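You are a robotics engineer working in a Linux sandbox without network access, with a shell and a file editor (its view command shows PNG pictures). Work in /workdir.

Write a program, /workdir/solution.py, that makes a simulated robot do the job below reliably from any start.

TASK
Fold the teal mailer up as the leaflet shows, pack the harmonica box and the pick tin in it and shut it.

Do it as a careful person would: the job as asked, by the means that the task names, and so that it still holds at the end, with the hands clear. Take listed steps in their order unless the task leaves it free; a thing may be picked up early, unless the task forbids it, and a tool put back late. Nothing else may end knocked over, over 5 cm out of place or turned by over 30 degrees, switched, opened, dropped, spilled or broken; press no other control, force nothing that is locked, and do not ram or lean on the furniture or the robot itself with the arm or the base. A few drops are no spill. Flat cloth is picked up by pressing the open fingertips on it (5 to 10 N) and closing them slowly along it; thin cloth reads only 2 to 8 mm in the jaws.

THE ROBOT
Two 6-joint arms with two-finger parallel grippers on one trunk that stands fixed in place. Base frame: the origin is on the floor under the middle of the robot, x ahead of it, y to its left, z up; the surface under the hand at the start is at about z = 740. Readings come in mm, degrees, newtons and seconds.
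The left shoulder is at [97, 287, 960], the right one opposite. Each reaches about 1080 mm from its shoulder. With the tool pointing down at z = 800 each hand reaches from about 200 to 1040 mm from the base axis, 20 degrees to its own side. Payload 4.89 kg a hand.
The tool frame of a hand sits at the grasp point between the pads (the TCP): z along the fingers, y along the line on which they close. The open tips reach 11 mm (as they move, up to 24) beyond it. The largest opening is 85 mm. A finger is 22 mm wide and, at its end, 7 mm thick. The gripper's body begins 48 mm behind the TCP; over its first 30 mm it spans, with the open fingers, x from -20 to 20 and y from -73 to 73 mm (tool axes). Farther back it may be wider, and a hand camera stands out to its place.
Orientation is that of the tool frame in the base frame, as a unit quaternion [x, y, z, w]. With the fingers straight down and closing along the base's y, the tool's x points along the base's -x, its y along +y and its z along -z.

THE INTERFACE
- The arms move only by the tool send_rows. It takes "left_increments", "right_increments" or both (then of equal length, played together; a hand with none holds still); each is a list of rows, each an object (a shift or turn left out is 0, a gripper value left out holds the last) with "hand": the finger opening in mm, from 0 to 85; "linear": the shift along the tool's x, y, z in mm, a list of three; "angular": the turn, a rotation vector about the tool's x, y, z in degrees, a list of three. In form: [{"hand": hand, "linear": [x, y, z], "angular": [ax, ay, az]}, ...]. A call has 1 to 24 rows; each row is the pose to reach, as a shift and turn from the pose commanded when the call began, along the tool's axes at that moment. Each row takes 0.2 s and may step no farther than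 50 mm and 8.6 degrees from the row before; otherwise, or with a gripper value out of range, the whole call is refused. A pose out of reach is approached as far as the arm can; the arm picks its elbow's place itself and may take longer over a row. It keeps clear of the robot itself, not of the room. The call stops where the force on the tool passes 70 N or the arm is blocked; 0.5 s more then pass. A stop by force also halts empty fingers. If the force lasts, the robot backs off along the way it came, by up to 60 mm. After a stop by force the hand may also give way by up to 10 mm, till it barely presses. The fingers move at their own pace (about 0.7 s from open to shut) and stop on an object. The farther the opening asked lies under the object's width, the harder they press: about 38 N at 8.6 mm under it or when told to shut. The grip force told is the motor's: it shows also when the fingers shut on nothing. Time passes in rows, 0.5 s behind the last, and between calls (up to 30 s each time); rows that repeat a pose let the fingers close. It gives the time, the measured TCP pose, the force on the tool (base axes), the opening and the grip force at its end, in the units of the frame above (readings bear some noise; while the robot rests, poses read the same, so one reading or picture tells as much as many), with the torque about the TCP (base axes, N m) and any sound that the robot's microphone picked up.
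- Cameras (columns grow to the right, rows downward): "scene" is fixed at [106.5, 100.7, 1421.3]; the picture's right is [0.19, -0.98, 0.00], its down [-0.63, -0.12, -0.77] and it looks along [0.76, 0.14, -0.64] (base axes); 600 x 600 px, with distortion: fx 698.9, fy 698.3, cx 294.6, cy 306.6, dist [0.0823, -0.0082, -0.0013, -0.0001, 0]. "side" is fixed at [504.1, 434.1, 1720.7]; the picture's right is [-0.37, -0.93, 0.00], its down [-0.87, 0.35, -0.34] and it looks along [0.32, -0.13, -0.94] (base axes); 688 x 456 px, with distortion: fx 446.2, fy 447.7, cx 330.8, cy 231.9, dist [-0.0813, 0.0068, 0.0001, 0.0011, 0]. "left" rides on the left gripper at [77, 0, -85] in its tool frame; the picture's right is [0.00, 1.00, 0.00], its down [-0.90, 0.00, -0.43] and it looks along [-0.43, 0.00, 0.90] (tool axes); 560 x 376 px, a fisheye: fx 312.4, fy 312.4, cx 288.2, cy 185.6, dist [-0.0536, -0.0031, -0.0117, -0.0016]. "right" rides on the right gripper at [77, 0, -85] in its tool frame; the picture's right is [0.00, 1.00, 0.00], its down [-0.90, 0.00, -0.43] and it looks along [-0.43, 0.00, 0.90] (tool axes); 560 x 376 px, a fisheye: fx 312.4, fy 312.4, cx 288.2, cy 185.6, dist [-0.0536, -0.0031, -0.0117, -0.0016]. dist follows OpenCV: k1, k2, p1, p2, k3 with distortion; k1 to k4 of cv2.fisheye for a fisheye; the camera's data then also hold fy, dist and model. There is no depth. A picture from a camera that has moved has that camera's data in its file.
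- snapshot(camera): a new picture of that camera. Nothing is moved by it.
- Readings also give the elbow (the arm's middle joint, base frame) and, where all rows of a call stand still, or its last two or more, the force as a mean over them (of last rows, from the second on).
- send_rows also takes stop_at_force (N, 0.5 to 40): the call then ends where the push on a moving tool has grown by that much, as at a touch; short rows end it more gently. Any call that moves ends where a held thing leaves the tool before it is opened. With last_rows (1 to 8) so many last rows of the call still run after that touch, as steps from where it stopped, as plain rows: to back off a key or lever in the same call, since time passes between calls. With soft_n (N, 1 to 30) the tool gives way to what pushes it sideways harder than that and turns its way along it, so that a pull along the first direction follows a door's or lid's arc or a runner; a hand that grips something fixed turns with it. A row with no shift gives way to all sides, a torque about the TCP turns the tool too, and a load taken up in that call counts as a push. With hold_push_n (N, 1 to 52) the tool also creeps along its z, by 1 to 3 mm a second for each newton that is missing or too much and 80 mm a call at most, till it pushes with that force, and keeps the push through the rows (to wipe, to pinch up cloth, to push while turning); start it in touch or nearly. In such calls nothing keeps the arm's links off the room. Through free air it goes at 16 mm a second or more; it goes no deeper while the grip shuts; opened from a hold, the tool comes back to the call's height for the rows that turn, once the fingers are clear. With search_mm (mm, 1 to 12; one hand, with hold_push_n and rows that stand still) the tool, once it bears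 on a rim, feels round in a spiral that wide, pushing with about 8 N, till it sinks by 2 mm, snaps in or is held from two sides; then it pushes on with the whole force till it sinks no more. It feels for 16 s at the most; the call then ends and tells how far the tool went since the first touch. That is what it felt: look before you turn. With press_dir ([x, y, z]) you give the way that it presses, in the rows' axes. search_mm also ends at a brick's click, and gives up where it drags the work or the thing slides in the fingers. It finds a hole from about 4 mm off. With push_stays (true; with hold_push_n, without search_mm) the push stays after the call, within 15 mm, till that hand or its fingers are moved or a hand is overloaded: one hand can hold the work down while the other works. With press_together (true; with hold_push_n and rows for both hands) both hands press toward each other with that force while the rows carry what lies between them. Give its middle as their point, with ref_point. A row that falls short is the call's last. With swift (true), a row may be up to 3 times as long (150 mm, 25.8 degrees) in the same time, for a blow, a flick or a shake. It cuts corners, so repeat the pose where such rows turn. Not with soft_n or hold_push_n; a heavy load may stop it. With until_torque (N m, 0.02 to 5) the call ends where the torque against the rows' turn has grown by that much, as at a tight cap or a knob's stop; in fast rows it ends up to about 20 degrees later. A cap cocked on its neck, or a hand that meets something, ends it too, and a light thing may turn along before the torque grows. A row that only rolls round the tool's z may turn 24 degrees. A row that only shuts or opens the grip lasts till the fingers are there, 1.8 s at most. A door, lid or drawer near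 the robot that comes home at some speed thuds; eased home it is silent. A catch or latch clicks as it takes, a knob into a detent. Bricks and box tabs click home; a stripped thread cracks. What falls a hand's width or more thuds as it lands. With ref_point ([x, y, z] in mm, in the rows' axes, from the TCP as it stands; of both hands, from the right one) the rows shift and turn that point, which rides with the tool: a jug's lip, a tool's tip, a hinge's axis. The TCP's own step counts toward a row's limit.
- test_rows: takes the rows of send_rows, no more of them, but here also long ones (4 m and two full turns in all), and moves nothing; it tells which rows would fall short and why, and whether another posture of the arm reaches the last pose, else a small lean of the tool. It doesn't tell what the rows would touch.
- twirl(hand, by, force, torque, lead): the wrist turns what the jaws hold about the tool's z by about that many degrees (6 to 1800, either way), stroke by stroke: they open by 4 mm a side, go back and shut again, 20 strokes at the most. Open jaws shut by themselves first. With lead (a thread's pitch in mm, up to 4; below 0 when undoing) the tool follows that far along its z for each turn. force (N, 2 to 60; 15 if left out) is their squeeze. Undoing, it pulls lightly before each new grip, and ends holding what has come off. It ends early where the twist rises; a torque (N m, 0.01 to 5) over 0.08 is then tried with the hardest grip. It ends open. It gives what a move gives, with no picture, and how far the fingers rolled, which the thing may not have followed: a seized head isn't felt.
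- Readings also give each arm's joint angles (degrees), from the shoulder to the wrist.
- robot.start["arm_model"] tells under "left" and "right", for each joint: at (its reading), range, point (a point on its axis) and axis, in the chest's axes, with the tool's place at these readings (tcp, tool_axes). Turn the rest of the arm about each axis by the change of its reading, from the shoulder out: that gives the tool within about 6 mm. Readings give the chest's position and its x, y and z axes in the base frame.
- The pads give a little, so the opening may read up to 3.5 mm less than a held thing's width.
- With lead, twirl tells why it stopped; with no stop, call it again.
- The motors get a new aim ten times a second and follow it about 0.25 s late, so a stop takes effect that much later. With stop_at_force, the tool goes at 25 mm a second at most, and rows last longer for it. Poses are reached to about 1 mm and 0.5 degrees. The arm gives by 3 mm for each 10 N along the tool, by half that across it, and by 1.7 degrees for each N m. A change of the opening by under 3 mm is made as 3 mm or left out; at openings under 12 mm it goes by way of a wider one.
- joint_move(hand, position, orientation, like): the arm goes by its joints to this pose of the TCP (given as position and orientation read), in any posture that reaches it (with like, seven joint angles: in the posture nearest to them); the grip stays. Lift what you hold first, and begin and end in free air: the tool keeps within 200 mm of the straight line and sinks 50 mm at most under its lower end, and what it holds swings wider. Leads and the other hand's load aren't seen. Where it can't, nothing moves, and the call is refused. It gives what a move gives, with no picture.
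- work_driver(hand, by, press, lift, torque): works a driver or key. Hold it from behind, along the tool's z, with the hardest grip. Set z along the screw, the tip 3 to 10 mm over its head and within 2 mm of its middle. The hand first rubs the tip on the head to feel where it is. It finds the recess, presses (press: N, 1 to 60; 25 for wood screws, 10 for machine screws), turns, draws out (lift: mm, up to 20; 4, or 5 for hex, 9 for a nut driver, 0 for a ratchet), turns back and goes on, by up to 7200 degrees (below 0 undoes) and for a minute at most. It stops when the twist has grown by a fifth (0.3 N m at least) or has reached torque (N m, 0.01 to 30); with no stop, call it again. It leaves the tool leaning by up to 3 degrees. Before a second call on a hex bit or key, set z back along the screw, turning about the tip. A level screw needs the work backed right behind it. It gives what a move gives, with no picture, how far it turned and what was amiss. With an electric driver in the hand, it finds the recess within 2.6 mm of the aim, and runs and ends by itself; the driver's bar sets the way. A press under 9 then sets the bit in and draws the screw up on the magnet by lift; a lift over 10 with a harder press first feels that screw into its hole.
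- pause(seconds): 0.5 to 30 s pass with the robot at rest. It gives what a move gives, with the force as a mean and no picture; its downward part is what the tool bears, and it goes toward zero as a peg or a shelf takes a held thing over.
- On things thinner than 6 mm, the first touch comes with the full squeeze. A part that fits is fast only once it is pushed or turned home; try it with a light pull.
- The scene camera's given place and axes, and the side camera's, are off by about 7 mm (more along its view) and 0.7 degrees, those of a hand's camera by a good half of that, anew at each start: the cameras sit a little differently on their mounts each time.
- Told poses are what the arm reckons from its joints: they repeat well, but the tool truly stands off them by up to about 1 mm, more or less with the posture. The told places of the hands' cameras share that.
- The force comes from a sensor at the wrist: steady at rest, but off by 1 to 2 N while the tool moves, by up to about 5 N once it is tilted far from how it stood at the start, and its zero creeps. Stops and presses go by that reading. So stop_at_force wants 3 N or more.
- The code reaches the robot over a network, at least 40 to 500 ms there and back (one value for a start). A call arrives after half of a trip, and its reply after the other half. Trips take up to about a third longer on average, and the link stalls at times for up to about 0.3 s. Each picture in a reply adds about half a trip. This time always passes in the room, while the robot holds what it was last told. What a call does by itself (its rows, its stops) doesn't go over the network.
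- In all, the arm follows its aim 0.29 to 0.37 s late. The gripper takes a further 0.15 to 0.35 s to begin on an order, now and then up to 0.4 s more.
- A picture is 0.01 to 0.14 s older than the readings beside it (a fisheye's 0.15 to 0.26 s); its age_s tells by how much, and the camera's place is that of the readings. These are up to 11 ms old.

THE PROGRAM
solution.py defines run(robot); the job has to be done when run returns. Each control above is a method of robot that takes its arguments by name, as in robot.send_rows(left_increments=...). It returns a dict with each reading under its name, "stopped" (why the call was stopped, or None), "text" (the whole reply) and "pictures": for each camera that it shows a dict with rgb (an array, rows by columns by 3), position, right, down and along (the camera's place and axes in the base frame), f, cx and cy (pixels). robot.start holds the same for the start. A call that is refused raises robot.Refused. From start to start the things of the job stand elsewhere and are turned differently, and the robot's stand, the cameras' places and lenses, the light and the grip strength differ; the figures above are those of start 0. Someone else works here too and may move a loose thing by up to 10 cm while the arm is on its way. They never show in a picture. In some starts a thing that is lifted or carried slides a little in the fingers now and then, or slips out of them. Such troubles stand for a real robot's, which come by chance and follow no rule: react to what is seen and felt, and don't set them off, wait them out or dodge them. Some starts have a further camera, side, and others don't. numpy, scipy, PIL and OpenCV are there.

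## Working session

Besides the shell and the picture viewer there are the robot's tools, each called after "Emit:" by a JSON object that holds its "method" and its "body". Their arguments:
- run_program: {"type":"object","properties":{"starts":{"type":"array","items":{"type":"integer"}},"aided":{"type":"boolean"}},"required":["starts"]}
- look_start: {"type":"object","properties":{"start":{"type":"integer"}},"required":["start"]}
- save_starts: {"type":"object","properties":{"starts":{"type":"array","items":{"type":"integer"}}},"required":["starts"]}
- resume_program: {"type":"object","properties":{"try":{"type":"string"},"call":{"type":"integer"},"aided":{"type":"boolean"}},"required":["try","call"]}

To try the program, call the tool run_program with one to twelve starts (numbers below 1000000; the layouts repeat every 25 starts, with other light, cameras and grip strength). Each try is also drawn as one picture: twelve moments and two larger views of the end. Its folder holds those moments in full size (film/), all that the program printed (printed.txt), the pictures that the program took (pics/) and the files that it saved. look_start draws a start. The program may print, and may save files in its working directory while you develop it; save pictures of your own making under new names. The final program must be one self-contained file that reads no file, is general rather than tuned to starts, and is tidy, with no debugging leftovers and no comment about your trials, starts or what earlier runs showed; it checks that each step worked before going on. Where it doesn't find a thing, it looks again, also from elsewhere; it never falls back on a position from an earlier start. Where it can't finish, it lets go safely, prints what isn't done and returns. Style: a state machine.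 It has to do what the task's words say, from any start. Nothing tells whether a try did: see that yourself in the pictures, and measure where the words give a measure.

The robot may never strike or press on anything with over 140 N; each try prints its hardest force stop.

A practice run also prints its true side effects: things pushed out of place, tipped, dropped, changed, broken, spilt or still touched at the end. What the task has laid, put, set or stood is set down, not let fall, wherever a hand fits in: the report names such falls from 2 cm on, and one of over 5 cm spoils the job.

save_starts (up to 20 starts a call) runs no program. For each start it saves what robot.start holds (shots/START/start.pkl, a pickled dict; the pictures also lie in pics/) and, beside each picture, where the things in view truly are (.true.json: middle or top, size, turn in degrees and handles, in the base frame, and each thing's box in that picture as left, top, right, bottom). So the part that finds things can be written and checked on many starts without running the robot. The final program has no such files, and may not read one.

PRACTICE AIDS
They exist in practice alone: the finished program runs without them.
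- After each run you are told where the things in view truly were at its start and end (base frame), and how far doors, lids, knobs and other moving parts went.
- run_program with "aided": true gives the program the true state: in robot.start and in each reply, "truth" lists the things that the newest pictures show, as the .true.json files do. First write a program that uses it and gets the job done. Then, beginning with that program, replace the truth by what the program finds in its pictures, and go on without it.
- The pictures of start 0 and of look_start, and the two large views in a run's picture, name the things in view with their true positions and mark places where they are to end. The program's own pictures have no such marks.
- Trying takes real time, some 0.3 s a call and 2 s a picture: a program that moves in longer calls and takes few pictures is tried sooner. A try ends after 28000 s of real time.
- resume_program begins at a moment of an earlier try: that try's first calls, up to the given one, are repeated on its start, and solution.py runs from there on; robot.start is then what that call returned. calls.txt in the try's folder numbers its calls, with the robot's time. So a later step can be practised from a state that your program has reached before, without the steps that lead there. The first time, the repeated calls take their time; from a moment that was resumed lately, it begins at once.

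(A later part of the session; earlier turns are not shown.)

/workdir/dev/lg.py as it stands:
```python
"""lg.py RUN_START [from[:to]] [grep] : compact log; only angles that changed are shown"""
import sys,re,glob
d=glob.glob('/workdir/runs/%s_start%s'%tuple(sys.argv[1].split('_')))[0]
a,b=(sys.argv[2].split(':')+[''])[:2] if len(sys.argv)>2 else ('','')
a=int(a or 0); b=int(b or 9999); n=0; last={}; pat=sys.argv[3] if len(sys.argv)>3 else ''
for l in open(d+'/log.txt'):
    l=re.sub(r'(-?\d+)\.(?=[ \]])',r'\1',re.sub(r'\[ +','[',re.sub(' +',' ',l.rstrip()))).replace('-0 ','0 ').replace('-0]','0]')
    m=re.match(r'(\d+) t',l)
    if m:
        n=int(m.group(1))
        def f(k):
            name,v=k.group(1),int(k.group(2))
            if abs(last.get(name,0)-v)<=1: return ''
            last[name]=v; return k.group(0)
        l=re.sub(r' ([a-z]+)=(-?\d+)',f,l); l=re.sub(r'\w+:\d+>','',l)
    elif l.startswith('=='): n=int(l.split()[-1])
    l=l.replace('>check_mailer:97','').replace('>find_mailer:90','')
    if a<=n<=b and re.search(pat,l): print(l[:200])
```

Emit:
{"method": "run_program", "body": {"starts": [0,6,8,15,17,23,29,35], "aided": true}}

```text
start 0: the program ran to its end; ended at 383 s after 209 calls; force stops 0; side effects: none; picture: runs/030_start0/film.png
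truly, at the start (base frame, mm): teal mailer middle [787.0, 253.0, 741.0], turned -124.0 degrees; harmonica box middle [992.0, 518.0, 750.0], turned -100.0 degrees; teal mailer inside top [791.0, 251.0, 743.0], turned -124.0 degrees; pick tin middle [580.0, 46.0, 748.0], turned 59.0 degrees; yellow patch plug middle [689.0, -103.0, 747.0], turned -43.0 degrees; teal mailer front wall middle [725.0, 295.0, 741.0], turned to 0.0 degrees (shut 90.0, open 0.0); teal mailer right inner wall middle [687.0, 103.0, 741.0], turned to -0.0 degrees (shut 90.0, open 0.0); teal mailer left front ear middle [781.0, 378.0, 741.0], turned to -0.0 degrees (shut 90.0, open 0.0); yellow patch plug middle [717.0, -131.0, 747.0], turned -43.0 degrees; yellow patch lead middle [616.0, -205.0, 743.0]; teal mailer right front ear middle [670.0, 212.0, 741.0], turned to -0.0 degrees (shut 90.0, open 0.0); teal mailer right wall top middle [705.0, 130.0, 741.0], turned to -0.0 degrees (shut 90.0, open 0.0); blue patch plug middle [746.0, -159.0, 747.0], turned -43.0 degrees; teal mailer right outer wall middle [724.0, 159.0, 741.0], turned to -0.0 degrees (shut 90.0, open 0.0); teal mailer left outer wall middle [851.0, 348.0, 741.0], turned to -0.0 degrees (shut 90.0, open 0.0); blue patch lead middle [673.0, -261.0, 743.0]
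truly, at the end (base frame, mm): teal mailer middle [638.0, 91.0, 741.0], turned -83.0 degrees; harmonica box middle [631.0, 90.0, 770.0], turned -82.0 degrees; teal mailer inside top [642.0, 92.0, 743.0], turned -83.0 degrees; pick tin middle [630.0, 90.0, 751.0], turned 98.0 degrees; teal mailer left wall top middle [628.0, 171.0, 803.0], turned to 83.0 degrees (shut 90.0, open 0.0); teal mailer left outer wall middle [628.0, 174.0, 772.0], turned to 89.6 degrees (shut 90.0, open 0.0); teal mailer left inner wall middle [628.0, 167.0, 774.0], turned to 96.2 degrees (shut 90.0, open 0.0); teal mailer left lid wing middle [632.0, 158.0, 779.0], turned to 103.2 degrees (shut 90.0, open 0.0); teal mailer left front ear middle [602.0, 167.0, 771.0], turned to 89.4 degrees (shut 90.0, open 0.0); teal mailer left back ear middle [653.0, 174.0, 770.0], turned to 89.4 degrees (shut 90.0, open 0.0); teal mailer right wall top middle [648.0, 12.0, 803.0], turned to 81.9 degrees (shut 90.0, open 0.0); teal mailer lid middle [638.0, 91.0, 800.0], turned to 91.5 degrees (shut 90.0, open 0.0); teal mailer right lid wing middle [648.0, 24.0, 779.0], turned to 100.9 degrees (shut 90.0, open 0.0); teal mailer tuck flap middle [595.0, 86.0, 772.0], turned to 88.1 degrees (shut 90.0, open 0.0); teal mailer front wall middle [592.0, 86.0, 772.0], turned to 89.3 degrees (shut 90.0, open 0.0); teal mailer right inner wall middle [647.0, 15.0, 774.0], turned to 97.3 degrees (shut 90.0, open 0.0)
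truly, parts that move: teal mailer front wall turns from 90 (shut) to 0 (open) degrees: 0 at the start, -0.2 to 90.2 on the way, 89.3 at the end; teal mailer right inner wall turns from 90 (shut) to 0 (open) degrees: -0 at the start, -0 to 109.5 on the way, 97.3 at the end; teal mailer left front ear turns from 90 (shut) to 0 (open) degrees: -0 at the start, -0 to 89.8 on the way, 89.4 at the end; teal mailer right front ear turns from 90 (shut) to 0 (open) degrees: -0 at the start, -0 to 89.9 on the way, 89.4 at the end; teal mailer right wall top turns from 90 (shut) to 0 (open) degrees: -0 at the start, -0 to 100 on the way, 81.9 at the end; teal mailer right outer wall turns from 90 (shut) to 0 (open) degrees: -0 at the start, -0 to 90.4 on the way, 89.6 at the end; teal mailer left outer wall turns from 90 (shut) to 0 (open) degrees: -0 at the start, -0 to 90.3 on the way, 89.6 at the end; teal mailer back wall turns from 90 (shut) to 0 (open) degrees: -0 at the start, -0 to 91.3 on the way, 91.1 at the end
The mailer is packed and shut.
t=0 f=89 b=91 l=92 t=88 lfe=89 lbe=89 lw=103 lo=90 lt=83 li=96 rfe=89 rbe=89 rw=101 ro=90 rt=82 ri=97

start 6: the program ran to its end; ended at 389 s after 220 calls; force stops 0; side effects: none; picture: runs/030_start6/film.png
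truly, at the start (base frame, mm): teal mailer middle [853.0, 307.0, 741.0], turned 150.0 degrees; harmonica box middle [1078.0, 499.0, 750.0], turned 176.0 degrees; teal mailer inside top [851.0, 304.0, 743.0], turned 150.0 degrees; pick tin middle [625.0, 84.0, 748.0], turned -4.0 degrees; yellow patch plug middle [689.0, -103.0, 747.0], turned -43.0 degrees; yellow patch plug middle [717.0, -131.0, 747.0], turned -43.0 degrees; teal mailer right inner wall middle [696.0, 397.0, 741.0], turned to -0.0 degrees (shut 90.0, open 0.0); yellow patch lead middle [616.0, -205.0, 743.0]; teal mailer tuck flap middle [744.0, 115.0, 741.0], turned to -0.0 degrees (shut 90.0, open 0.0); teal mailer right wall top middle [724.0, 381.0, 741.0], turned to -0.0 degrees (shut 90.0, open 0.0); blue patch plug middle [746.0, -159.0, 747.0], turned -43.0 degrees; teal mailer right lid wing middle [697.0, 224.0, 741.0], turned to 0.0 degrees (shut 90.0, open 0.0); teal mailer right outer wall middle [754.0, 364.0, 741.0], turned to -0.0 degrees (shut 90.0, open 0.0); teal mailer right front ear middle [803.0, 421.0, 741.0], turned to -0.0 degrees (shut 90.0, open 0.0); blue patch plug middle [774.0, -188.0, 747.0], turned -43.0 degrees; teal mailer lid middle [779.0, 177.0, 741.0], turned to -0.0 degrees (shut 90.0, open 0.0)
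truly, at the end (base frame, mm): teal mailer middle [644.0, 94.0, 741.0], turned -83.0 degrees; harmonica box middle [636.0, 94.0, 770.0], turned 97.0 degrees; teal mailer inside top [648.0, 94.0, 743.0], turned -83.0 degrees; pick tin middle [635.0, 91.0, 751.0], turned 97.0 degrees; teal mailer left wall top middle [635.0, 174.0, 803.0], turned to 84.9 degrees (shut 90.0, open 0.0); teal mailer left outer wall middle [634.0, 177.0, 772.0], turned to 89.6 degrees (shut 90.0, open 0.0); teal mailer left inner wall middle [635.0, 170.0, 773.0], turned to 94.4 degrees (shut 90.0, open 0.0); teal mailer left lid wing middle [638.0, 161.0, 779.0], turned to 103.2 degrees (shut 90.0, open 0.0); teal mailer left front ear middle [608.0, 170.0, 771.0], turned to 89.4 degrees (shut 90.0, open 0.0); teal mailer left back ear middle [660.0, 177.0, 770.0], turned to 89.4 degrees (shut 90.0, open 0.0); teal mailer right wall top middle [654.0, 14.0, 803.0], turned to 82.0 degrees (shut 90.0, open 0.0); teal mailer lid middle [645.0, 94.0, 800.0], turned to 91.5 degrees (shut 90.0, open 0.0); teal mailer tuck flap middle [602.0, 89.0, 771.0], turned to 88.1 degrees (shut 90.0, open 0.0); teal mailer front wall middle [599.0, 88.0, 772.0], turned to 89.2 degrees (shut 90.0, open 0.0); teal mailer right lid wing middle [655.0, 27.0, 779.0], turned to 100.7 degrees (shut 90.0, open 0.0); teal mailer back wall middle [689.0, 99.0, 772.0], turned to 91.2 degrees (shut 90.0, open 0.0)
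truly, parts that move: teal mailer right inner wall turns from 90 (shut) to 0 (open) degrees: -0 at the start, -0 to 110 on the way, 97.2 at the end; teal mailer tuck flap turns from 90 (shut) to 0 (open) degrees: -0 at the start, -0 to 109.5 on the way, 88.1 at the end; teal mailer right wall top turns from 90 (shut) to 0 (open) degrees: -0 at the start, -0 to 99.9 on the way, 82 at the end; teal mailer right lid wing turns from 90 (shut) to 0 (open) degrees: 0 at the start, -0.8 to 172 on the way, 100.7 at the end; teal mailer right outer wall turns from 90 (shut) to 0 (open) degrees: -0 at the start, -0 to 90.3 on the way, 89.6 at the end; teal mailer right front ear turns from 90 (shut) to 0 (open) degrees: -0 at the start, -0 to 89.8 on the way, 89.4 at the end; teal mailer lid turns from 90 (shut) to 0 (open) degrees: -0 at the start, -25.3 to 91.5 on the way, 91.5 at the end; teal mailer back wall turns from 90 (shut) to 0 (open) degrees: -0 at the start, -0 to 91.3 on the way, 91.2 at the end
The mailer is packed and shut.
t=0 f=89 b=91 l=92 t=88 lfe=89 lbe=89 lw=103 lo=90 lt=85 li=94 rfe=89 rbe=89 rw=101 ro=90 rt=82 ri=97

start 8: the program ran to its end; ended at 366 s after 221 calls; force stops 0; side effects: none; picture: runs/030_start8/film.png
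truly, at the start (base frame, mm): teal mailer middle [799.0, 234.0, 741.0], turned -69.0 degrees; harmonica box middle [1016.0, 604.0, 750.0], turned 104.0 degrees; teal mailer inside top [803.0, 236.0, 743.0], turned -69.0 degrees; pick tin middle [568.0, 87.0, 748.0], turned 83.0 degrees; yellow patch plug middle [689.0, -103.0, 747.0], turned -43.0 degrees; yellow patch plug middle [717.0, -131.0, 747.0], turned -43.0 degrees; yellow patch lead middle [616.0, -205.0, 743.0]; blue patch plug middle [746.0, -159.0, 747.0], turned -43.0 degrees; teal mailer right front ear middle [764.0, 115.0, 741.0], turned to -0.0 degrees (shut 90.0, open 0.0); blue patch lead middle [673.0, -261.0, 743.0]; teal mailer left inner wall middle [735.0, 404.0, 741.0], turned to -0.0 degrees (shut 90.0, open 0.0); blue patch plug middle [774.0, -188.0, 747.0], turned -43.0 degrees; teal mailer front wall middle [728.0, 208.0, 741.0], turned to 0.0 degrees (shut 90.0, open 0.0); teal mailer left wall top middle [747.0, 373.0, 741.0], turned to -0.0 degrees (shut 90.0, open 0.0); teal mailer left front ear middle [694.0, 301.0, 741.0], turned to -0.0 degrees (shut 90.0, open 0.0); purple patch plug middle [802.0, -216.0, 747.0], turned -43.0 degrees
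truly, at the end (base frame, mm): teal mailer middle [639.0, 92.0, 741.0], turned -84.0 degrees; harmonica box middle [630.0, 93.0, 770.0], turned 96.0 degrees; teal mailer inside top [643.0, 92.0, 743.0], turned -84.0 degrees; pick tin middle [631.0, 90.0, 751.0], turned -84.0 degrees; teal mailer left wall top middle [631.0, 171.0, 803.0], turned to 84.1 degrees (shut 90.0, open 0.0); teal mailer left outer wall middle [630.0, 175.0, 772.0], turned to 89.6 degrees (shut 90.0, open 0.0); teal mailer left inner wall middle [631.0, 168.0, 774.0], turned to 95.2 degrees (shut 90.0, open 0.0); teal mailer left lid wing middle [634.0, 158.0, 779.0], turned to 103.2 degrees (shut 90.0, open 0.0); teal mailer left front ear middle [605.0, 169.0, 771.0], turned to 89.4 degrees (shut 90.0, open 0.0); teal mailer left back ear middle [656.0, 174.0, 770.0], turned to 89.4 degrees (shut 90.0, open 0.0); teal mailer right wall top middle [648.0, 12.0, 803.0], turned to 82.4 degrees (shut 90.0, open 0.0); teal mailer lid middle [639.0, 92.0, 801.0], turned to 91.5 degrees (shut 90.0, open 0.0); teal mailer tuck flap middle [596.0, 87.0, 772.0], turned to 88.1 degrees (shut 90.0, open 0.0); teal mailer front wall middle [593.0, 87.0, 772.0], turned to 89.3 degrees (shut 90.0, open 0.0); teal mailer right lid wing middle [648.0, 24.0, 779.0], turned to 100.7 degrees (shut 90.0, open 0.0); teal mailer back wall middle [684.0, 96.0, 772.0], turned to 91.1 degrees (shut 90.0, open 0.0)
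truly, parts that move: teal mailer right front ear turns from 90 (shut) to 0 (open) degrees: -0 at the start, -0 to 89.6 on the way, 89.4 at the end; teal mailer left inner wall turns from 90 (shut) to 0 (open) degrees: -0 at the start, -0 to 108.4 on the way, 95.2 at the end; teal mailer front wall turns from 90 (shut) to 0 (open) degrees: 0 at the start, -0.1 to 90.1 on the way, 89.3 at the end; teal mailer left wall top turns from 90 (shut) to 0 (open) degrees: -0 at the start, -0 to 99.3 on the way, 84.1 at the end; teal mailer left front ear turns from 90 (shut) to 0 (open) degrees: -0 at the start, -0 to 89.8 on the way, 89.4 at the end; teal mailer back wall turns from 90 (shut) to 0 (open) degrees: -0 at the start, -0 to 91.3 on the way, 91.1 at the end; teal mailer left outer wall turns from 90 (shut) to 0 (open) degrees: -0 at the start, -0 to 90.3 on the way, 89.6 at the end; teal mailer left back ear turns from 90 (shut) to 0 (open) degrees: 0 at the start, 0 to 89.8 on the way, 89.4 at the end
The mailer is packed and shut.
t=0 f=89 b=91 l=92 t=88 lfe=89 lbe=89 lw=103 lo=90 lt=84 li=95 rfe=89 rbe=89 rw=101 ro=90 rt=82 ri=97

start 15: the program ran to its end; ended at 405 s after 209 calls; force stops 0; side effects: none; picture: runs/030_start15/film.png
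truly, at the start (base frame, mm): teal mailer middle [789.0, 300.0, 741.0], turned -149.0 degrees; harmonica box middle [1094.0, 499.0, 750.0], turned -3.0 degrees; teal mailer inside top [791.0, 297.0, 743.0], turned -149.0 degrees; pick tin middle [630.0, 80.0, 748.0], turned 100.0 degrees; yellow patch plug middle [689.0, -103.0, 747.0], turned -43.0 degrees; yellow patch plug middle [717.0, -131.0, 747.0], turned -43.0 degrees; yellow patch lead middle [616.0, -205.0, 743.0]; blue patch plug middle [746.0, -159.0, 747.0], turned -43.0 degrees; blue patch plug middle [774.0, -188.0, 747.0], turned -43.0 degrees; blue patch lead middle [673.0, -261.0, 743.0]; purple patch plug middle [802.0, -216.0, 747.0], turned -43.0 degrees; teal mailer right lid wing middle [786.0, 124.0, 741.0], turned to 0.0 degrees (shut 90.0, open 0.0); teal mailer right inner wall middle [635.0, 207.0, 741.0], turned to -0.0 degrees (shut 90.0, open 0.0); teal mailer right back ear middle [743.0, 185.0, 741.0], turned to 0.0 degrees (shut 90.0, open 0.0); teal mailer right front ear middle [666.0, 313.0, 741.0], turned to -0.0 degrees (shut 90.0, open 0.0); teal mailer right wall top middle [663.0, 224.0, 741.0], turned to -0.0 degrees (shut 90.0, open 0.0)
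truly, at the end (base frame, mm): teal mailer middle [639.0, 91.0, 741.0], turned -83.0 degrees; harmonica box middle [630.0, 92.0, 770.0], turned -83.0 degrees; teal mailer inside top [643.0, 91.0, 743.0], turned -83.0 degrees; pick tin middle [632.0, 89.0, 751.0], turned -83.0 degrees; teal mailer left wall top middle [629.0, 170.0, 803.0], turned to 85.5 degrees (shut 90.0, open 0.0); teal mailer left outer wall middle [629.0, 174.0, 772.0], turned to 89.6 degrees (shut 90.0, open 0.0); teal mailer left inner wall middle [630.0, 166.0, 773.0], turned to 93.8 degrees (shut 90.0, open 0.0); teal mailer left lid wing middle [633.0, 157.0, 779.0], turned to 103.2 degrees (shut 90.0, open 0.0); teal mailer left front ear middle [603.0, 167.0, 771.0], turned to 89.4 degrees (shut 90.0, open 0.0); teal mailer left back ear middle [654.0, 173.0, 770.0], turned to 89.4 degrees (shut 90.0, open 0.0); teal mailer right wall top middle [649.0, 11.0, 803.0], turned to 81.6 degrees (shut 90.0, open 0.0); teal mailer lid middle [639.0, 91.0, 800.0], turned to 91.5 degrees (shut 90.0, open 0.0); teal mailer tuck flap middle [596.0, 85.0, 771.0], turned to 88.1 degrees (shut 90.0, open 0.0); teal mailer front wall middle [593.0, 85.0, 772.0], turned to 89.2 degrees (shut 90.0, open 0.0); teal mailer right lid wing middle [649.0, 23.0, 779.0], turned to 100.9 degrees (shut 90.0, open 0.0); teal mailer back wall middle [683.0, 96.0, 772.0], turned to 91.2 degrees (shut 90.0, open 0.0)
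truly, parts that move: teal mailer right lid wing turns from 90 (shut) to 0 (open) degrees: 0 at the start, -1.5 to 172 on the way, 100.9 at the end; teal mailer right inner wall turns from 90 (shut) to 0 (open) degrees: -0 at the start, -0 to 108.6 on the way, 97.7 at the end; teal mailer right back ear turns from 90 (shut) to 0 (open) degrees: 0 at the start, 0 to 89.6 on the way, 89.4 at the end; teal mailer right front ear turns from 90 (shut) to 0 (open) degrees: -0 at the start, -0 to 89.6 on the way, 89.4 at the end; teal mailer right wall top turns from 90 (shut) to 0 (open) degrees: -0 at the start, -0 to 99.4 on the way, 81.6 at the end; teal mailer back wall turns from 90 (shut) to 0 (open) degrees: -0 at the start, -0 to 91.3 on the way, 91.2 at the end; teal mailer lid turns from 90 (shut) to 0 (open) degrees: -0 at the start, -25.3 to 91.5 on the way, 91.5 at the end; teal mailer left back ear turns from 90 (shut) to 0 (open) degrees: 0 at the start, 0 to 89.8 on the way, 89.4 at the end
The mailer is packed and shut.
t=0 f=89 b=91 l=92 t=88 lfe=89 lbe=89 lw=103 lo=90 lt=86 li=94 rfe=89 rbe=89 rw=101 ro=90 rt=82 ri=98

start 17: the program ran to its end; ended at 447 s after 255 calls; force stops 0; side effects: none; picture: runs/030_start17/film.png
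truly, at the start (base frame, mm): teal mailer middle [777.0, 398.0, 741.0], turned -167.0 degrees; harmonica box middle [1035.0, 610.0, 750.0], turned 70.0 degrees; teal mailer inside top [778.0, 394.0, 743.0], turned -167.0 degrees; pick tin middle [552.0, 113.0, 748.0], turned -86.0 degrees; yellow patch plug middle [654.0, 3.0, 747.0], turned -43.0 degrees; yellow patch lead middle [581.0, -98.0, 743.0]; teal mailer right inner wall middle [601.0, 357.0, 741.0], turned to -0.0 degrees (shut 90.0, open 0.0); yellow patch plug middle [682.0, -25.0, 747.0], turned -43.0 degrees; teal mailer right front ear middle [663.0, 448.0, 741.0], turned to -0.0 degrees (shut 90.0, open 0.0); blue patch plug middle [710.0, -53.0, 747.0], turned -43.0 degrees; teal mailer right wall top middle [633.0, 365.0, 741.0], turned to -0.0 degrees (shut 90.0, open 0.0); blue patch lead middle [637.0, -155.0, 743.0]; blue patch plug middle [739.0, -82.0, 747.0], turned -43.0 degrees; teal mailer right outer wall middle [666.0, 372.0, 741.0], turned to -0.0 degrees (shut 90.0, open 0.0); purple patch plug middle [767.0, -110.0, 747.0], turned -43.0 degrees; purple patch lead middle [694.0, -212.0, 743.0]
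truly, at the end (base frame, mm): teal mailer middle [566.0, 163.0, 741.0], turned -83.0 degrees; harmonica box middle [557.0, 161.0, 770.0], turned -83.0 degrees; teal mailer inside top [570.0, 163.0, 743.0], turned -83.0 degrees; pick tin middle [558.0, 160.0, 751.0], turned 98.0 degrees; teal mailer left wall top middle [556.0, 242.0, 803.0], turned to 85.0 degrees (shut 90.0, open 0.0); teal mailer left outer wall middle [555.0, 246.0, 772.0], turned to 89.6 degrees (shut 90.0, open 0.0); teal mailer left inner wall middle [556.0, 239.0, 773.0], turned to 94.3 degrees (shut 90.0, open 0.0); teal mailer left lid wing middle [559.0, 230.0, 779.0], turned to 103.2 degrees (shut 90.0, open 0.0); teal mailer left front ear middle [530.0, 239.0, 771.0], turned to 89.4 degrees (shut 90.0, open 0.0); teal mailer left back ear middle [581.0, 245.0, 770.0], turned to 89.4 degrees (shut 90.0, open 0.0); teal mailer right wall top middle [576.0, 83.0, 803.0], turned to 80.9 degrees (shut 90.0, open 0.0); teal mailer lid middle [566.0, 163.0, 800.0], turned to 91.5 degrees (shut 90.0, open 0.0); teal mailer tuck flap middle [523.0, 157.0, 771.0], turned to 88.1 degrees (shut 90.0, open 0.0); teal mailer front wall middle [520.0, 157.0, 772.0], turned to 89.2 degrees (shut 90.0, open 0.0); teal mailer right lid wing middle [577.0, 96.0, 779.0], turned to 100.4 degrees (shut 90.0, open 0.0); teal mailer back wall middle [610.0, 169.0, 772.0], turned to 91.2 degrees (shut 90.0, open 0.0)
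truly, parts that move: teal mailer right inner wall turns from 90 (shut) to 0 (open) degrees: -0 at the start, -0 to 111 on the way, 98.3 at the end; teal mailer right front ear turns from 90 (shut) to 0 (open) degrees: -0 at the start, -0 to 90.3 on the way, 89.4 at the end; teal mailer right wall top turns from 90 (shut) to 0 (open) degrees: -0 at the start, -0 to 80.9 on the way, 80.9 at the end; teal mailer right outer wall turns from 90 (shut) to 0 (open) degrees: -0 at the start, -0 to 90.4 on the way, 89.6 at the end; teal mailer back wall turns from 90 (shut) to 0 (open) degrees: -0 at the start, -0 to 91.3 on the way, 91.2 at the end; teal mailer left back ear turns from 90 (shut) to 0 (open) degrees: 0 at the start, 0 to 89.9 on the way, 89.4 at the end; teal mailer right back ear turns from 90 (shut) to 0 (open) degrees: 0 at the start, 0 to 90 on the way, 89.4 at the end; teal mailer lid turns from 90 (shut) to 0 (open) degrees: -0 at the start, -25.2 to 91.5 on the way, 91.5 at the end
park tin: the right hand's grip reads 34.4 mm
press tab: the tab has not caught
The mailer is packed and shut.
t=0 f=89 b=91 l=92 t=88 lfe=89 lbe=89 lw=103 lo=90 lt=85 li=94 rfe=89 rbe=89 rw=100 ro=90 rt=81 ri=98

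start 23: the program ran to its end; ended at 358 s after 215 calls; force stops 0; side effects: none; picture: runs/030_start23/film.png
truly, at the start (base frame, mm): teal mailer middle [804.0, 329.0, 741.0], turned 164.0 degrees; harmonica box middle [1060.0, 539.0, 750.0], turned -79.0 degrees; teal mailer inside top [802.0, 325.0, 743.0], turned 164.0 degrees; pick tin middle [599.0, 133.0, 748.0], turned -115.0 degrees; yellow patch plug middle [654.0, -68.0, 747.0], turned -43.0 degrees; yellow patch plug middle [682.0, -96.0, 747.0], turned -43.0 degrees; yellow patch lead middle [581.0, -169.0, 743.0]; teal mailer tuck flap middle [742.0, 117.0, 741.0], turned to -0.0 degrees (shut 90.0, open 0.0); blue patch plug middle [710.0, -124.0, 747.0], turned -43.0 degrees; teal mailer right lid wing middle [672.0, 211.0, 741.0], turned to 0.0 degrees (shut 90.0, open 0.0); blue patch plug middle [739.0, -152.0, 747.0], turned -43.0 degrees; teal mailer lid middle [762.0, 184.0, 741.0], turned to -0.0 degrees (shut 90.0, open 0.0); blue patch lead middle [637.0, -225.0, 743.0]; teal mailer right inner wall middle [630.0, 379.0, 741.0], turned to -0.0 degrees (shut 90.0, open 0.0); teal mailer right back ear middle [687.0, 285.0, 741.0], turned to 0.0 degrees (shut 90.0, open 0.0); purple patch plug middle [767.0, -181.0, 747.0], turned -43.0 degrees
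truly, at the end (base frame, mm): teal mailer middle [600.0, 127.0, 741.0], turned -82.0 degrees; harmonica box middle [593.0, 129.0, 770.0], turned -82.0 degrees; teal mailer inside top [604.0, 128.0, 743.0], turned -82.0 degrees; pick tin middle [593.0, 127.0, 751.0], turned -82.0 degrees; teal mailer left wall top middle [589.0, 207.0, 803.0], turned to 83.9 degrees (shut 90.0, open 0.0); teal mailer left outer wall middle [589.0, 210.0, 772.0], turned to 89.6 degrees (shut 90.0, open 0.0); teal mailer left inner wall middle [590.0, 203.0, 774.0], turned to 95.4 degrees (shut 90.0, open 0.0); teal mailer left lid wing middle [593.0, 194.0, 779.0], turned to 103.2 degrees (shut 90.0, open 0.0); teal mailer left front ear middle [563.0, 203.0, 771.0], turned to 89.4 degrees (shut 90.0, open 0.0); teal mailer left back ear middle [614.0, 210.0, 770.0], turned to 89.4 degrees (shut 90.0, open 0.0); teal mailer right wall top middle [611.0, 48.0, 803.0], turned to 81.8 degrees (shut 90.0, open 0.0); teal mailer lid middle [600.0, 127.0, 801.0], turned to 91.5 degrees (shut 90.0, open 0.0); teal mailer tuck flap middle [558.0, 122.0, 772.0], turned to 88.1 degrees (shut 90.0, open 0.0); teal mailer right lid wing middle [611.0, 60.0, 779.0], turned to 100.6 degrees (shut 90.0, open 0.0); teal mailer front wall middle [555.0, 121.0, 772.0], turned to 89.3 degrees (shut 90.0, open 0.0); teal mailer back wall middle [645.0, 133.0, 772.0], turned to 91.1 degrees (shut 90.0, open 0.0)
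truly, parts that move: teal mailer tuck flap turns from 90 (shut) to 0 (open) degrees: -0 at the start, -0 to 115.4 on the way, 88.1 at the end; teal mailer right lid wing turns from 90 (shut) to 0 (open) degrees: 0 at the start, 0 to 172 on the way, 100.6 at the end; teal mailer lid turns from 90 (shut) to 0 (open) degrees: -0 at the start, -25.3 to 91.5 on the way, 91.5 at the end; teal mailer right inner wall turns from 90 (shut) to 0 (open) degrees: -0 at the start, -0 to 109.4 on the way, 97.4 at the end; teal mailer right back ear turns from 90 (shut) to 0 (open) degrees: 0 at the start, 0 to 89.9 on the way, 89.4 at the end; teal mailer back wall turns from 90 (shut) to 0 (open) degrees: -0 at the start, -0 to 91.3 on the way, 91.1 at the end; teal mailer left back ear turns from 90 (shut) to 0 (open) degrees: 0 at the start, 0 to 89.8 on the way, 89.4 at the end; teal mailer front wall turns from 90 (shut) to 0 (open) degrees: 0 at the start, -0.1 to 90.2 on the way, 89.3 at the end
The mailer is packed and shut.
t=0 f=89 b=91 l=92 t=88 lfe=89 lbe=89 lw=103 lo=90 lt=84 li=95 rfe=89 rbe=89 rw=101 ro=90 rt=82 ri=97

start 29: the program ran to its end; ended at 359 s after 215 calls; force stops 0; side effects: none; picture: runs/030_start29/film.png
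truly, at the start (base frame, mm): teal mailer middle [802.0, 337.0, 741.0], turned -105.0 degrees; harmonica box middle [1057.0, 553.0, 750.0], turned -125.0 degrees; teal mailer inside top [806.0, 336.0, 743.0], turned -105.0 degrees; pick tin middle [590.0, 62.0, 748.0], turned -159.0 degrees; yellow patch plug middle [654.0, -68.0, 747.0], turned -43.0 degrees; yellow patch plug middle [682.0, -96.0, 747.0], turned -43.0 degrees; yellow patch lead middle [581.0, -169.0, 743.0]; blue patch plug middle [710.0, -124.0, 747.0], turned -43.0 degrees; teal mailer left front ear middle [757.0, 453.0, 741.0], turned to -0.0 degrees (shut 90.0, open 0.0); blue patch plug middle [739.0, -152.0, 747.0], turned -43.0 degrees; teal mailer right inner wall middle [755.0, 163.0, 741.0], turned to -0.0 degrees (shut 90.0, open 0.0); blue patch lead middle [637.0, -225.0, 743.0]; teal mailer front wall middle [729.0, 357.0, 741.0], turned to 0.0 degrees (shut 90.0, open 0.0); teal mailer right wall top middle [763.0, 195.0, 741.0], turned to -0.0 degrees (shut 90.0, open 0.0); purple patch plug middle [767.0, -181.0, 747.0], turned -43.0 degrees; teal mailer right front ear middle [704.0, 261.0, 741.0], turned to -0.0 degrees (shut 90.0, open 0.0)
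truly, at the end (base frame, mm): teal mailer middle [605.0, 128.0, 741.0], turned -82.0 degrees; harmonica box middle [597.0, 128.0, 770.0], turned 98.0 degrees; teal mailer inside top [609.0, 128.0, 743.0], turned -82.0 degrees; pick tin middle [597.0, 125.0, 751.0], turned -82.0 degrees; teal mailer left wall top middle [595.0, 207.0, 803.0], turned to 82.2 degrees (shut 90.0, open 0.0); teal mailer left outer wall middle [594.0, 210.0, 772.0], turned to 89.6 degrees (shut 90.0, open 0.0); teal mailer left inner wall middle [595.0, 203.0, 774.0], turned to 97.1 degrees (shut 90.0, open 0.0); teal mailer left lid wing middle [599.0, 194.0, 779.0], turned to 103.1 degrees (shut 90.0, open 0.0); teal mailer left front ear middle [569.0, 204.0, 771.0], turned to 89.4 degrees (shut 90.0, open 0.0); teal mailer left back ear middle [620.0, 210.0, 770.0], turned to 89.4 degrees (shut 90.0, open 0.0); teal mailer right wall top middle [616.0, 48.0, 803.0], turned to 82.4 degrees (shut 90.0, open 0.0); teal mailer lid middle [606.0, 128.0, 800.0], turned to 91.5 degrees (shut 90.0, open 0.0); teal mailer tuck flap middle [563.0, 122.0, 771.0], turned to 88.1 degrees (shut 90.0, open 0.0); teal mailer front wall middle [560.0, 122.0, 772.0], turned to 89.2 degrees (shut 90.0, open 0.0); teal mailer right lid wing middle [616.0, 60.0, 779.0], turned to 100.5 degrees (shut 90.0, open 0.0); teal mailer right inner wall middle [615.0, 52.0, 774.0], turned to 96.9 degrees (shut 90.0, open 0.0)
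truly, parts that move: teal mailer left front ear turns from 90 (shut) to 0 (open) degrees: -0 at the start, -0 to 89.8 on the way, 89.4 at the end; teal mailer right inner wall turns from 90 (shut) to 0 (open) degrees: -0 at the start, -0 to 108.8 on the way, 96.9 at the end; teal mailer front wall turns from 90 (shut) to 0 (open) degrees: 0 at the start, -0.3 to 90.1 on the way, 89.2 at the end; teal mailer right wall top turns from 90 (shut) to 0 (open) degrees: -0 at the start, -0 to 99.8 on the way, 82.4 at the end; teal mailer right front ear turns from 90 (shut) to 0 (open) degrees: -0 at the start, -0 to 90 on the way, 89.4 at the end; teal mailer back wall turns from 90 (shut) to 0 (open) degrees: -0 at the start, -0 to 91.3 on the way, 91.2 at the end; teal mailer right outer wall turns from 90 (shut) to 0 (open) degrees: -0 at the start, -0 to 90.4 on the way, 89.6 at the end; teal mailer right back ear turns from 90 (shut) to 0 (open) degrees: 0 at the start, 0 to 89.9 on the way, 89.4 at the end
The mailer is packed and shut.
t=0 f=89 b=91 l=92 t=88 lfe=89 lbe=89 lw=103 lo=90 lt=82 li=97 rfe=89 rbe=89 rw=100 ro=90 rt=82 ri=97

start 35: the program ran to its end; ended at 359 s after 214 calls; force stops 0; side effects: none; picture: runs/030_start35/film.png
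truly, at the start (base frame, mm): teal mailer middle [779.0, 332.0, 741.0], turned -115.0 degrees; harmonica box middle [1060.0, 562.0, 750.0], turned 164.0 degrees; teal mailer inside top [783.0, 330.0, 743.0], turned -115.0 degrees; pick tin middle [517.0, 105.0, 748.0], turned -8.0 degrees; yellow patch plug middle [654.0, -68.0, 747.0], turned -43.0 degrees; yellow patch plug middle [682.0, -96.0, 747.0], turned -43.0 degrees; yellow patch lead middle [581.0, -169.0, 743.0]; blue patch plug middle [710.0, -124.0, 747.0], turned -43.0 degrees; blue patch lead middle [637.0, -225.0, 743.0]; blue patch plug middle [739.0, -152.0, 747.0], turned -43.0 degrees; purple patch plug middle [767.0, -181.0, 747.0], turned -43.0 degrees; teal mailer right inner wall middle [701.0, 168.0, 741.0], turned to -0.0 degrees (shut 90.0, open 0.0); purple patch lead middle [694.0, -282.0, 743.0]; purple patch plug middle [795.0, -209.0, 747.0], turned -43.0 degrees; teal mailer right wall top middle [715.0, 198.0, 741.0], turned to -0.0 degrees (shut 90.0, open 0.0); teal mailer right front ear middle [669.0, 274.0, 741.0], turned to -0.0 degrees (shut 90.0, open 0.0)
truly, at the end (base frame, mm): teal mailer middle [605.0, 124.0, 741.0], turned -82.0 degrees; harmonica box middle [597.0, 123.0, 770.0], turned 98.0 degrees; teal mailer inside top [609.0, 124.0, 743.0], turned -82.0 degrees; pick tin middle [596.0, 121.0, 751.0], turned 98.0 degrees; teal mailer left wall top middle [595.0, 203.0, 802.0], turned to 94.8 degrees (shut 90.0, open 0.0); teal mailer left outer wall middle [594.0, 206.0, 772.0], turned to 89.6 degrees (shut 90.0, open 0.0); teal mailer left lid wing middle [598.0, 190.0, 779.0], turned to 103.2 degrees (shut 90.0, open 0.0); teal mailer left inner wall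 middle [595.0, 199.0, 772.0], turned to 84.5 degrees (shut 90.0, open 0.0); teal mailer left front ear middle [569.0, 199.0, 771.0], turned to 89.4 degrees (shut 90.0, open 0.0); teal mailer left back ear middle [620.0, 206.0, 770.0], turned to 89.4 degrees (shut 90.0, open 0.0); teal mailer right wall top middle [616.0, 44.0, 803.0], turned to 83.3 degrees (shut 90.0, open 0.0); teal mailer lid middle [606.0, 124.0, 800.0], turned to 91.5 degrees (shut 90.0, open 0.0); teal mailer tuck flap middle [563.0, 118.0, 771.0], turned to 88.1 degrees (shut 90.0, open 0.0); teal mailer front wall middle [560.0, 117.0, 772.0], turned to 89.2 degrees (shut 90.0, open 0.0); teal mailer right lid wing middle [617.0, 57.0, 779.0], turned to 101.2 degrees (shut 90.0, open 0.0); teal mailer back wall middle [650.0, 130.0, 772.0], turned to 91.2 degrees (shut 90.0, open 0.0)
truly, parts that move: teal mailer right inner wall turns from 90 (shut) to 0 (open) degrees: -0 at the start, -0 to 109.9 on the way, 96 at the end; teal mailer right wall top turns from 90 (shut) to 0 (open) degrees: -0 at the start, -0 to 100 on the way, 83.3 at the end; teal mailer right front ear turns from 90 (shut) to 0 (open) degrees: -0 at the start, -0 to 90 on the way, 89.4 at the end; teal mailer back wall turns from 90 (shut) to 0 (open) degrees: -0 at the start, -0 to 91.3 on the way, 91.2 at the end; teal mailer right back ear turns from 90 (shut) to 0 (open) degrees: 0 at the start, 0 to 89.9 on the way, 89.4 at the end; teal mailer left back ear turns from 90 (shut) to 0 (open) degrees: 0 at the start, 0 to 89.9 on the way, 89.4 at the end; teal mailer lid turns from 90 (shut) to 0 (open) degrees: -0 at the start, -24.7 to 91.5 on the way, 91.5 at the end; teal mailer front wall turns from 90 (shut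) to 0 (open) degrees: 0 at the start, -0.3 to 90.7 on the way, 89.2 at the end
raise back: the back wall does not stay up
The mailer is packed and shut.
t=0 f=89 b=91 l=92 t=88 lfe=89 lbe=89 lw=103 lo=90 lt=95 li=84 rfe=89 rbe=89 rw=101 ro=90 rt=83 ri=96
```

```bash
cd /workdir
cp -r src tmp/src_030; ls runs | tail -9; python3 dev/lg.py 030_17 8:30 | cut -c1-170; echo; python3 dev/lg.py 030_17 75:125 | cut -c1-150
```

```text
029_start17
030_start0
030_start15
030_start17
030_start23
030_start29
030_start35
030_start6
030_start8
== park_tin side 1 call 9
 see pick tin True ['0.88', '0.98'] err[0.1 -0.8 8 ] y0.9 t0
12 t18 approach:204 box[-2 -1 1] y0 t0 L[0 -1 0] R[-1 0 0] w85.1/85.1
13 t20 approach:204 box[-2 -1 1] y0 t0 L[0 -1 0] R[-1 0 1] w85.1/85.1
 see pick tin True ['0.99'] err[-0.8 0 8 ] y-0.5 t0
15 t22 pick:222 box[-2 -1 1] y0 t0 L[0 -1 0] R[0 0 1] w85.1/65.3
16 t24 pick:223 box[-2 -1 1] y0 t0 L[0 -1 0] R[0 0 1] w85.1/34.4
!! SETBACK the right hand's grip reads 34.4 mm
17 t25 let_go:189 box[-2 -1 1] y0 t0 L[0 -1 0] R[0 0 1] w85.1/34.4
18 t26 let_go:189 box[-2 -1 1] y0 t0 L[0 -1 0] R[0 0 1] w85.1/54.4
19 t28 let_go:196 box[-2 -1 1] y0 t0 L[0 -1 0] R[0 0 0] w85.1/54.4
20 t30 let_go:196 box[-2 -1 1] y0 t0 L[0 0 0] R[0 0 0] w85.1/54.4
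== park_tin side 1 call 20
 see pick tin True ['0.86', '0.98'] err[-1 -0.3 8 ] y1.0 t0
23 t34 approach:204 box[-2 -1 1] y0 t0 L[0 -1 0] R[0 0 0] w85.1/85.1
 see pick tin True ['0.99'] err[-0.7 0 8 ] y0.3 t0
25 t36 pick:222 box[-2 -1 1] y0 t0 L[1 -1 1] R[0 0 0] w85.1/65.3
26 t39 pick:223 box[-2 -1 1] y0 t0 L[0 -1 1] R[0 0 0] w85.1/38.7
27 t44 park_tin:278 box[-2 -1 1] y0 t0 L[0 -1 1] R[0 0 0] w85.1/38.7
28 t46 park_tin:279 box[-2 -1 1] y0 t0 L[0 -1 1] R[0 0 0] w85.1/59.2
== lay_at_edge side 1 call 28
29 t50 hover:67 box[-2 -1 1] y0 t0 L[0 -1 0] R[0 1 0] w85.1/85.1
 see lay_at_edge:287>find_mailer:95 True 0.99 err[-1.8 -0.3] y0.0 moved 0.3 0.2s

75 t137 raise_side:373 box[0 1 2] y0 t0 L[-2 -2 1] R[-2 -3 -2] w2.9/0.0 f=50
76 t140 raise_side:374 box[-1 2 2] y0 t0 L[-2 -2 4] R[0 -2 -1] w2.9/0.0 f=62 b=36 rbe=86 ro=85 rt=7 ri=6
77 t142 raise_side:377 box[-1 2 2] y0 t0 L[-2 -1 4] R[-1 -2 0] w3.2/0.0 f=92 ro=87 rt=5 ri=4
 see raise_side:379>check_mailer:102 True 0.98 err[0.7 0.2] y-0.6 moved 2.5 ro=92/87 0.3s
== roll_side side 1 call 80
81 t147 roll_side:390 box[-1 2 2] y0 t0 L[-3 0 0] R[0 0 3] w2.9/0.0 rbe=88 ro=89 rt=58 ri=16
82 t149 roll_side:395 box[-1 2 1] y0 t0 L[-3 -1 1] R[1 0 1] w2.9/33.6 rfe=90 rbe=90 rt=64 ri=19
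83 t151 roll_side:396 box[-1 2 1] y0 t0 L[-1 -1 3] R[-1 0 1] w3.2/33.9 rbe=88 rt=78 ri=73
84 t152 roll_side:398 box[0 1 2] y0 t0 L[1 -1 1] R[-2 -1 1] w3.2/18.4 rt=74 ri=94
85 t155 roll_side:399 box[0 1 2] y0 t0 L[0 0 1] R[-3 0 0] w3.2/19.5 rt=68 ri=103 stopped in row 2 (right hand): the held thing left the tool;
86 t156 roll_side:399 box[1 1 2] y0 t0 L[0 0 0] R[-2 0 -1] w3.2/10.9 ri=109
87 t157 roll_side:400 box[1 1 2] y0 t0 L[0 0 0] R[-3 0 0] w3.2/9.1 ri=111
88 t158 roll_side:403 box[0 1 2] y0 t0 L[-1 1 -2] R[1 -3 12] w3.2/9.1
89 t160 roll_side:404 box[0 1 2] y0 t0 L[1 1 0] R[-1 0 0] w3.2/19.5 ri=105
90 t162 roll_side:405 box[0 1 2] y0 t0 L[-1 1 0] R[0 0 0] w3.2/19.5 rfe=88 rbe=63 ro=53 rt=40 ri=65
== press_tab side 1 call 90
91 t164 press_tab:411 box[0 1 2] y0 t0 L[0 0 1] R[-1 -2 0] w3.2/0.0 rt=42
92 t166 press_tab:413 box[0 1 2] y0 t0 L[-2 0 1] R[-1 -1 -1] w2.9/0.0 ro=50 ri=67
93 t168 press_tab:413 box[0 1 2] y0 t0 L[-2 0 1] R[-1 -2 -1] w2.9/0.0
94 t170 press_tab:413 box[0 1 2] y0 t0 L[-1 -1 0] R[-1 -2 0] w3.2/0.0 rt=40
95 t172 press_tab:416 box[0 1 2] y0 t0 L[-1 0 1] R[-1 -1 -1] w3.2/0.0 ri=63
 see press_tab:417>check_mailer:102 True 0.99 err[-3.7 -0.1] y-0.4 moved 3.7 ro=54/50 rt=56/40 ri=64/63 0.3s
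!! SETBACK the tab has not caught
99 t175 let_go:196 box[0 1 2] y0 t0 L[-1 0 1] R[-1 -2 0] w3.2/0.0
== review_side side 1 call 99
100 t178 review_side:429 box[0 1 2] y0 t0 L[0 1 0] R[-2 -3 -1] w3.2/0.0
 see review_side:430>check_mailer:102 True 0.99 err[-1.4 -0.1] y-0.5 moved 1.9 ro=55/50 ro=55/50 rt=55/40 ri=63/63 0.3s
== raise_side side 1 call 103
104 t184 raise_side:367 box[0 1 2] y0 t0 L[-2 0 1] R[-1 -3 -1] w3.2/0.0 rbe=87 ro=88
 see raise_side:379>check_mailer:102 True 0.98 err[2.4 -0.5] y-0.5 moved 3.4 ro=82/87 0.2s
== roll_side side 1 call 107
108 t189 roll_side:390 box[-1 2 2] y0 t0 L[-2 0 1] R[0 0 0] w2.9/0.0 rbe=63 ro=59 rt=56 ri=56
109 t191 roll_side:394 box[0 1 2] y0 t0 L[-1 0 0] R[-2 -3 -1] w3.2/0.0 ro=52 rt=51
110 t193 roll_side:395 box[0 1 2] y0 t0 L[-1 0 0] R[-3 -3 -1] w3.2/33.9
111 t196 roll_side:396 box[0 1 2] y0 t0 L[-2 1 0] R[0 0 1] w3.2/33.9 rbe=87 ro=88 rt=67 ri=85
112 t198 roll_side:398 box[0 1 2] y0 t0 L[0 0 1] R[-1 0 0] w3.2/17.9 rbe=89 rt=70 ri=99
113 t200 roll_side:399 box[1 1 2] y0 t1 L[0 1 0] R[-2 0 0] w3.2/10.4 ro=90 ri=109 stopped in row 2 (right hand): the held thing left the tool;
114 t201 roll_side:399 box[1 1 2] y0 t1 L[0 0 0] R[-1 0 0] w2.9/10.4
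115 t203 roll_side:400 box[1 1 2] y0 t1 L[-2 0 0] R[0 0 0] w2.9/9.1
116 t204 roll_side:403 box[0 1 2] y0 t0 L[-2 1 -3] R[2 -3 11] w3.2/9.1
117 t206 roll_side:404 box[1 1 2] y0 t1 L[-1 0 1] R[0 0 0] w3.2/19.5 rt=74 ri=105
118 t207 roll_side:405 box[1 1 2] y0 t1 L[-1 0 0] R[0 0 0] w3.2/19.5
== press_tab side 1 call 118
119 t209 press_tab:411 box[1 1 2] y0 t1 L[-1 0 1] R[-1 -2 -1] w3.2/0.0
120 t211 press_tab:413 box[1 1 2] y0 t1 L[-1 0 0] R[-2 -2 -1] w3.2/0.0 rt=81 ri=98 click
121 t213 press_tab:416 box[1 1 2] y0 t1 L[-1 0 0] R[-1 -1 -1] w2.9/0.0
 see press_tab:417>check_mailer:102 True 0.99 err[0.9 0.1] y-0.1 moved 1.3 ro=86/90 rt=84/81 ri=96/98 0.2s
== raise_back side 1 call 124
125 t218 hold_at:177 box[-1 0 2] y0 t0 L[2 -1 6] R[0 -2 -1] w2.9/0.0 f=90
 see hold_at:178>check_mailer:102 True 0.98 err[-0.7 0.4] y0.0 moved 1.5 b=36/36 0.3s
```

```bash
cd /workdir; for s in 0 6 8 15 23 29 35; do echo "--- $s"; python3 dev/lg.py 030_$s 0:400 'False|stopped|SETBACK' | cut -c1-150; done
```

```text
--- 0
163 t297 pack:533 box[1 -1 1] y-1 t0 L[0 0 0] R[0 0 1] w85.1/60.7 stopped in row 5 (right hand): the force on the tool changed
187 t343 pack:533 box[2 0 1] y0 t0 L[0 0 1] R[0 0 0] w32.9/85.1 stopped in row 5 (left hand): the force on the tool changed
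--- 6
174 t309 pack:533 box[-1 0 1] y1 t0 L[0 0 0] R[0 0 1] w85.3/60.9 stopped in row 5 (right hand): the force on the tool changed
197 t350 pack:533 box[0 0 1] y1 t0 L[1 0 0] R[0 0 0] w32.3/85.3 stopped in row 6 (left hand): the force on the tool changed
209 t372 shut_lid:582 box[-3 -8 1] y5 t0 L[-2 4 2] R[-1 0 2] w54.1/56.4 l=33 stopped in row 2 (right hand): the held thing left the tool;
--- 8
176 t293 pack:533 box[-1 0 1] y0 t0 L[1 0 0] R[0 1 1] w84.9/60.9 stopped in row 5 (right hand): the force on the tool changed
199 t332 pack:533 box[0 0 1] y1 t0 L[1 1 1] R[0 -1 0] w32.4/85.2 stopped in row 5 (left hand): the force on the tool changed
--- 15
68 t140 roll_side:399 box[0 1 2] y0 t0 L[2 0 0] R[0 -1 -1] w3.1/10.1 rt=70 ri=109 stopped in row 2 (right hand): the held thing left the tool;
164 t320 pack:533 box[-1 0 1] y1 t0 L[1 -1 1] R[0 0 1] w85.1/60.8 stopped in row 5 (right hand): the force on the tool changed
187 t364 pack:533 box[1 0 1] y1 t0 L[1 0 1] R[0 -1 1] w32.5/85.1 stopped in row 6 (left hand): the force on the tool changed
--- 23
 see pick tin False ['0.00', '0.00'] err[1.2 0.9 8 ] y0.0 t0
170 t284 pack:533 box[0 0 1] y0 t0 L[0 0 0] R[0 0 0] w85.2/60.8 stopped in row 5 (right hand): the force on the tool changed
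193 t324 pack:533 box[1 0 1] y0 t0 L[0 0 1] R[0 0 0] w32.8/85.2 stopped in row 5 (left hand): the force on the tool changed
--- 29
168 t280 pack:533 box[0 0 1] y0 t0 L[0 0 1] R[0 -1 1] w85.3/60.9 stopped in row 4 (right hand): the force on the tool changed
192 t321 pack:533 box[1 0 1] y0 t0 L[0 0 1] R[-1 0 0] w32.8/85.3 stopped in row 5 (left hand): the force on the tool changed
204 t344 shut_lid:582 box[0 -2 1] y1 t0 L[0 1 3] R[0 1 0] w53.9/55.7 stopped in row 2 (right hand): the held thing left the tool;
--- 35
!! SETBACK the back wall does not stay up
122 t206 roll_side:399 box[1 0 3] y0 t1 L[3 0 -1] R[-1 -2 -1] w9.5/2.8 lt=75 li=105 stopped in row 2 (left hand): the held thing left the tool;
169 t283 pack:533 box[-1 2 1] y-1 t0 L[1 0 0] R[0 0 1] w84.8/60.8 stopped in row 5 (right hand): the force on the tool changed
192 t322 pack:533 box[0 1 1] y-1 t0 L[1 0 1] R[0 0 0] w32.8/85.1 stopped in row 6 (left hand): the force on the tool changed
```

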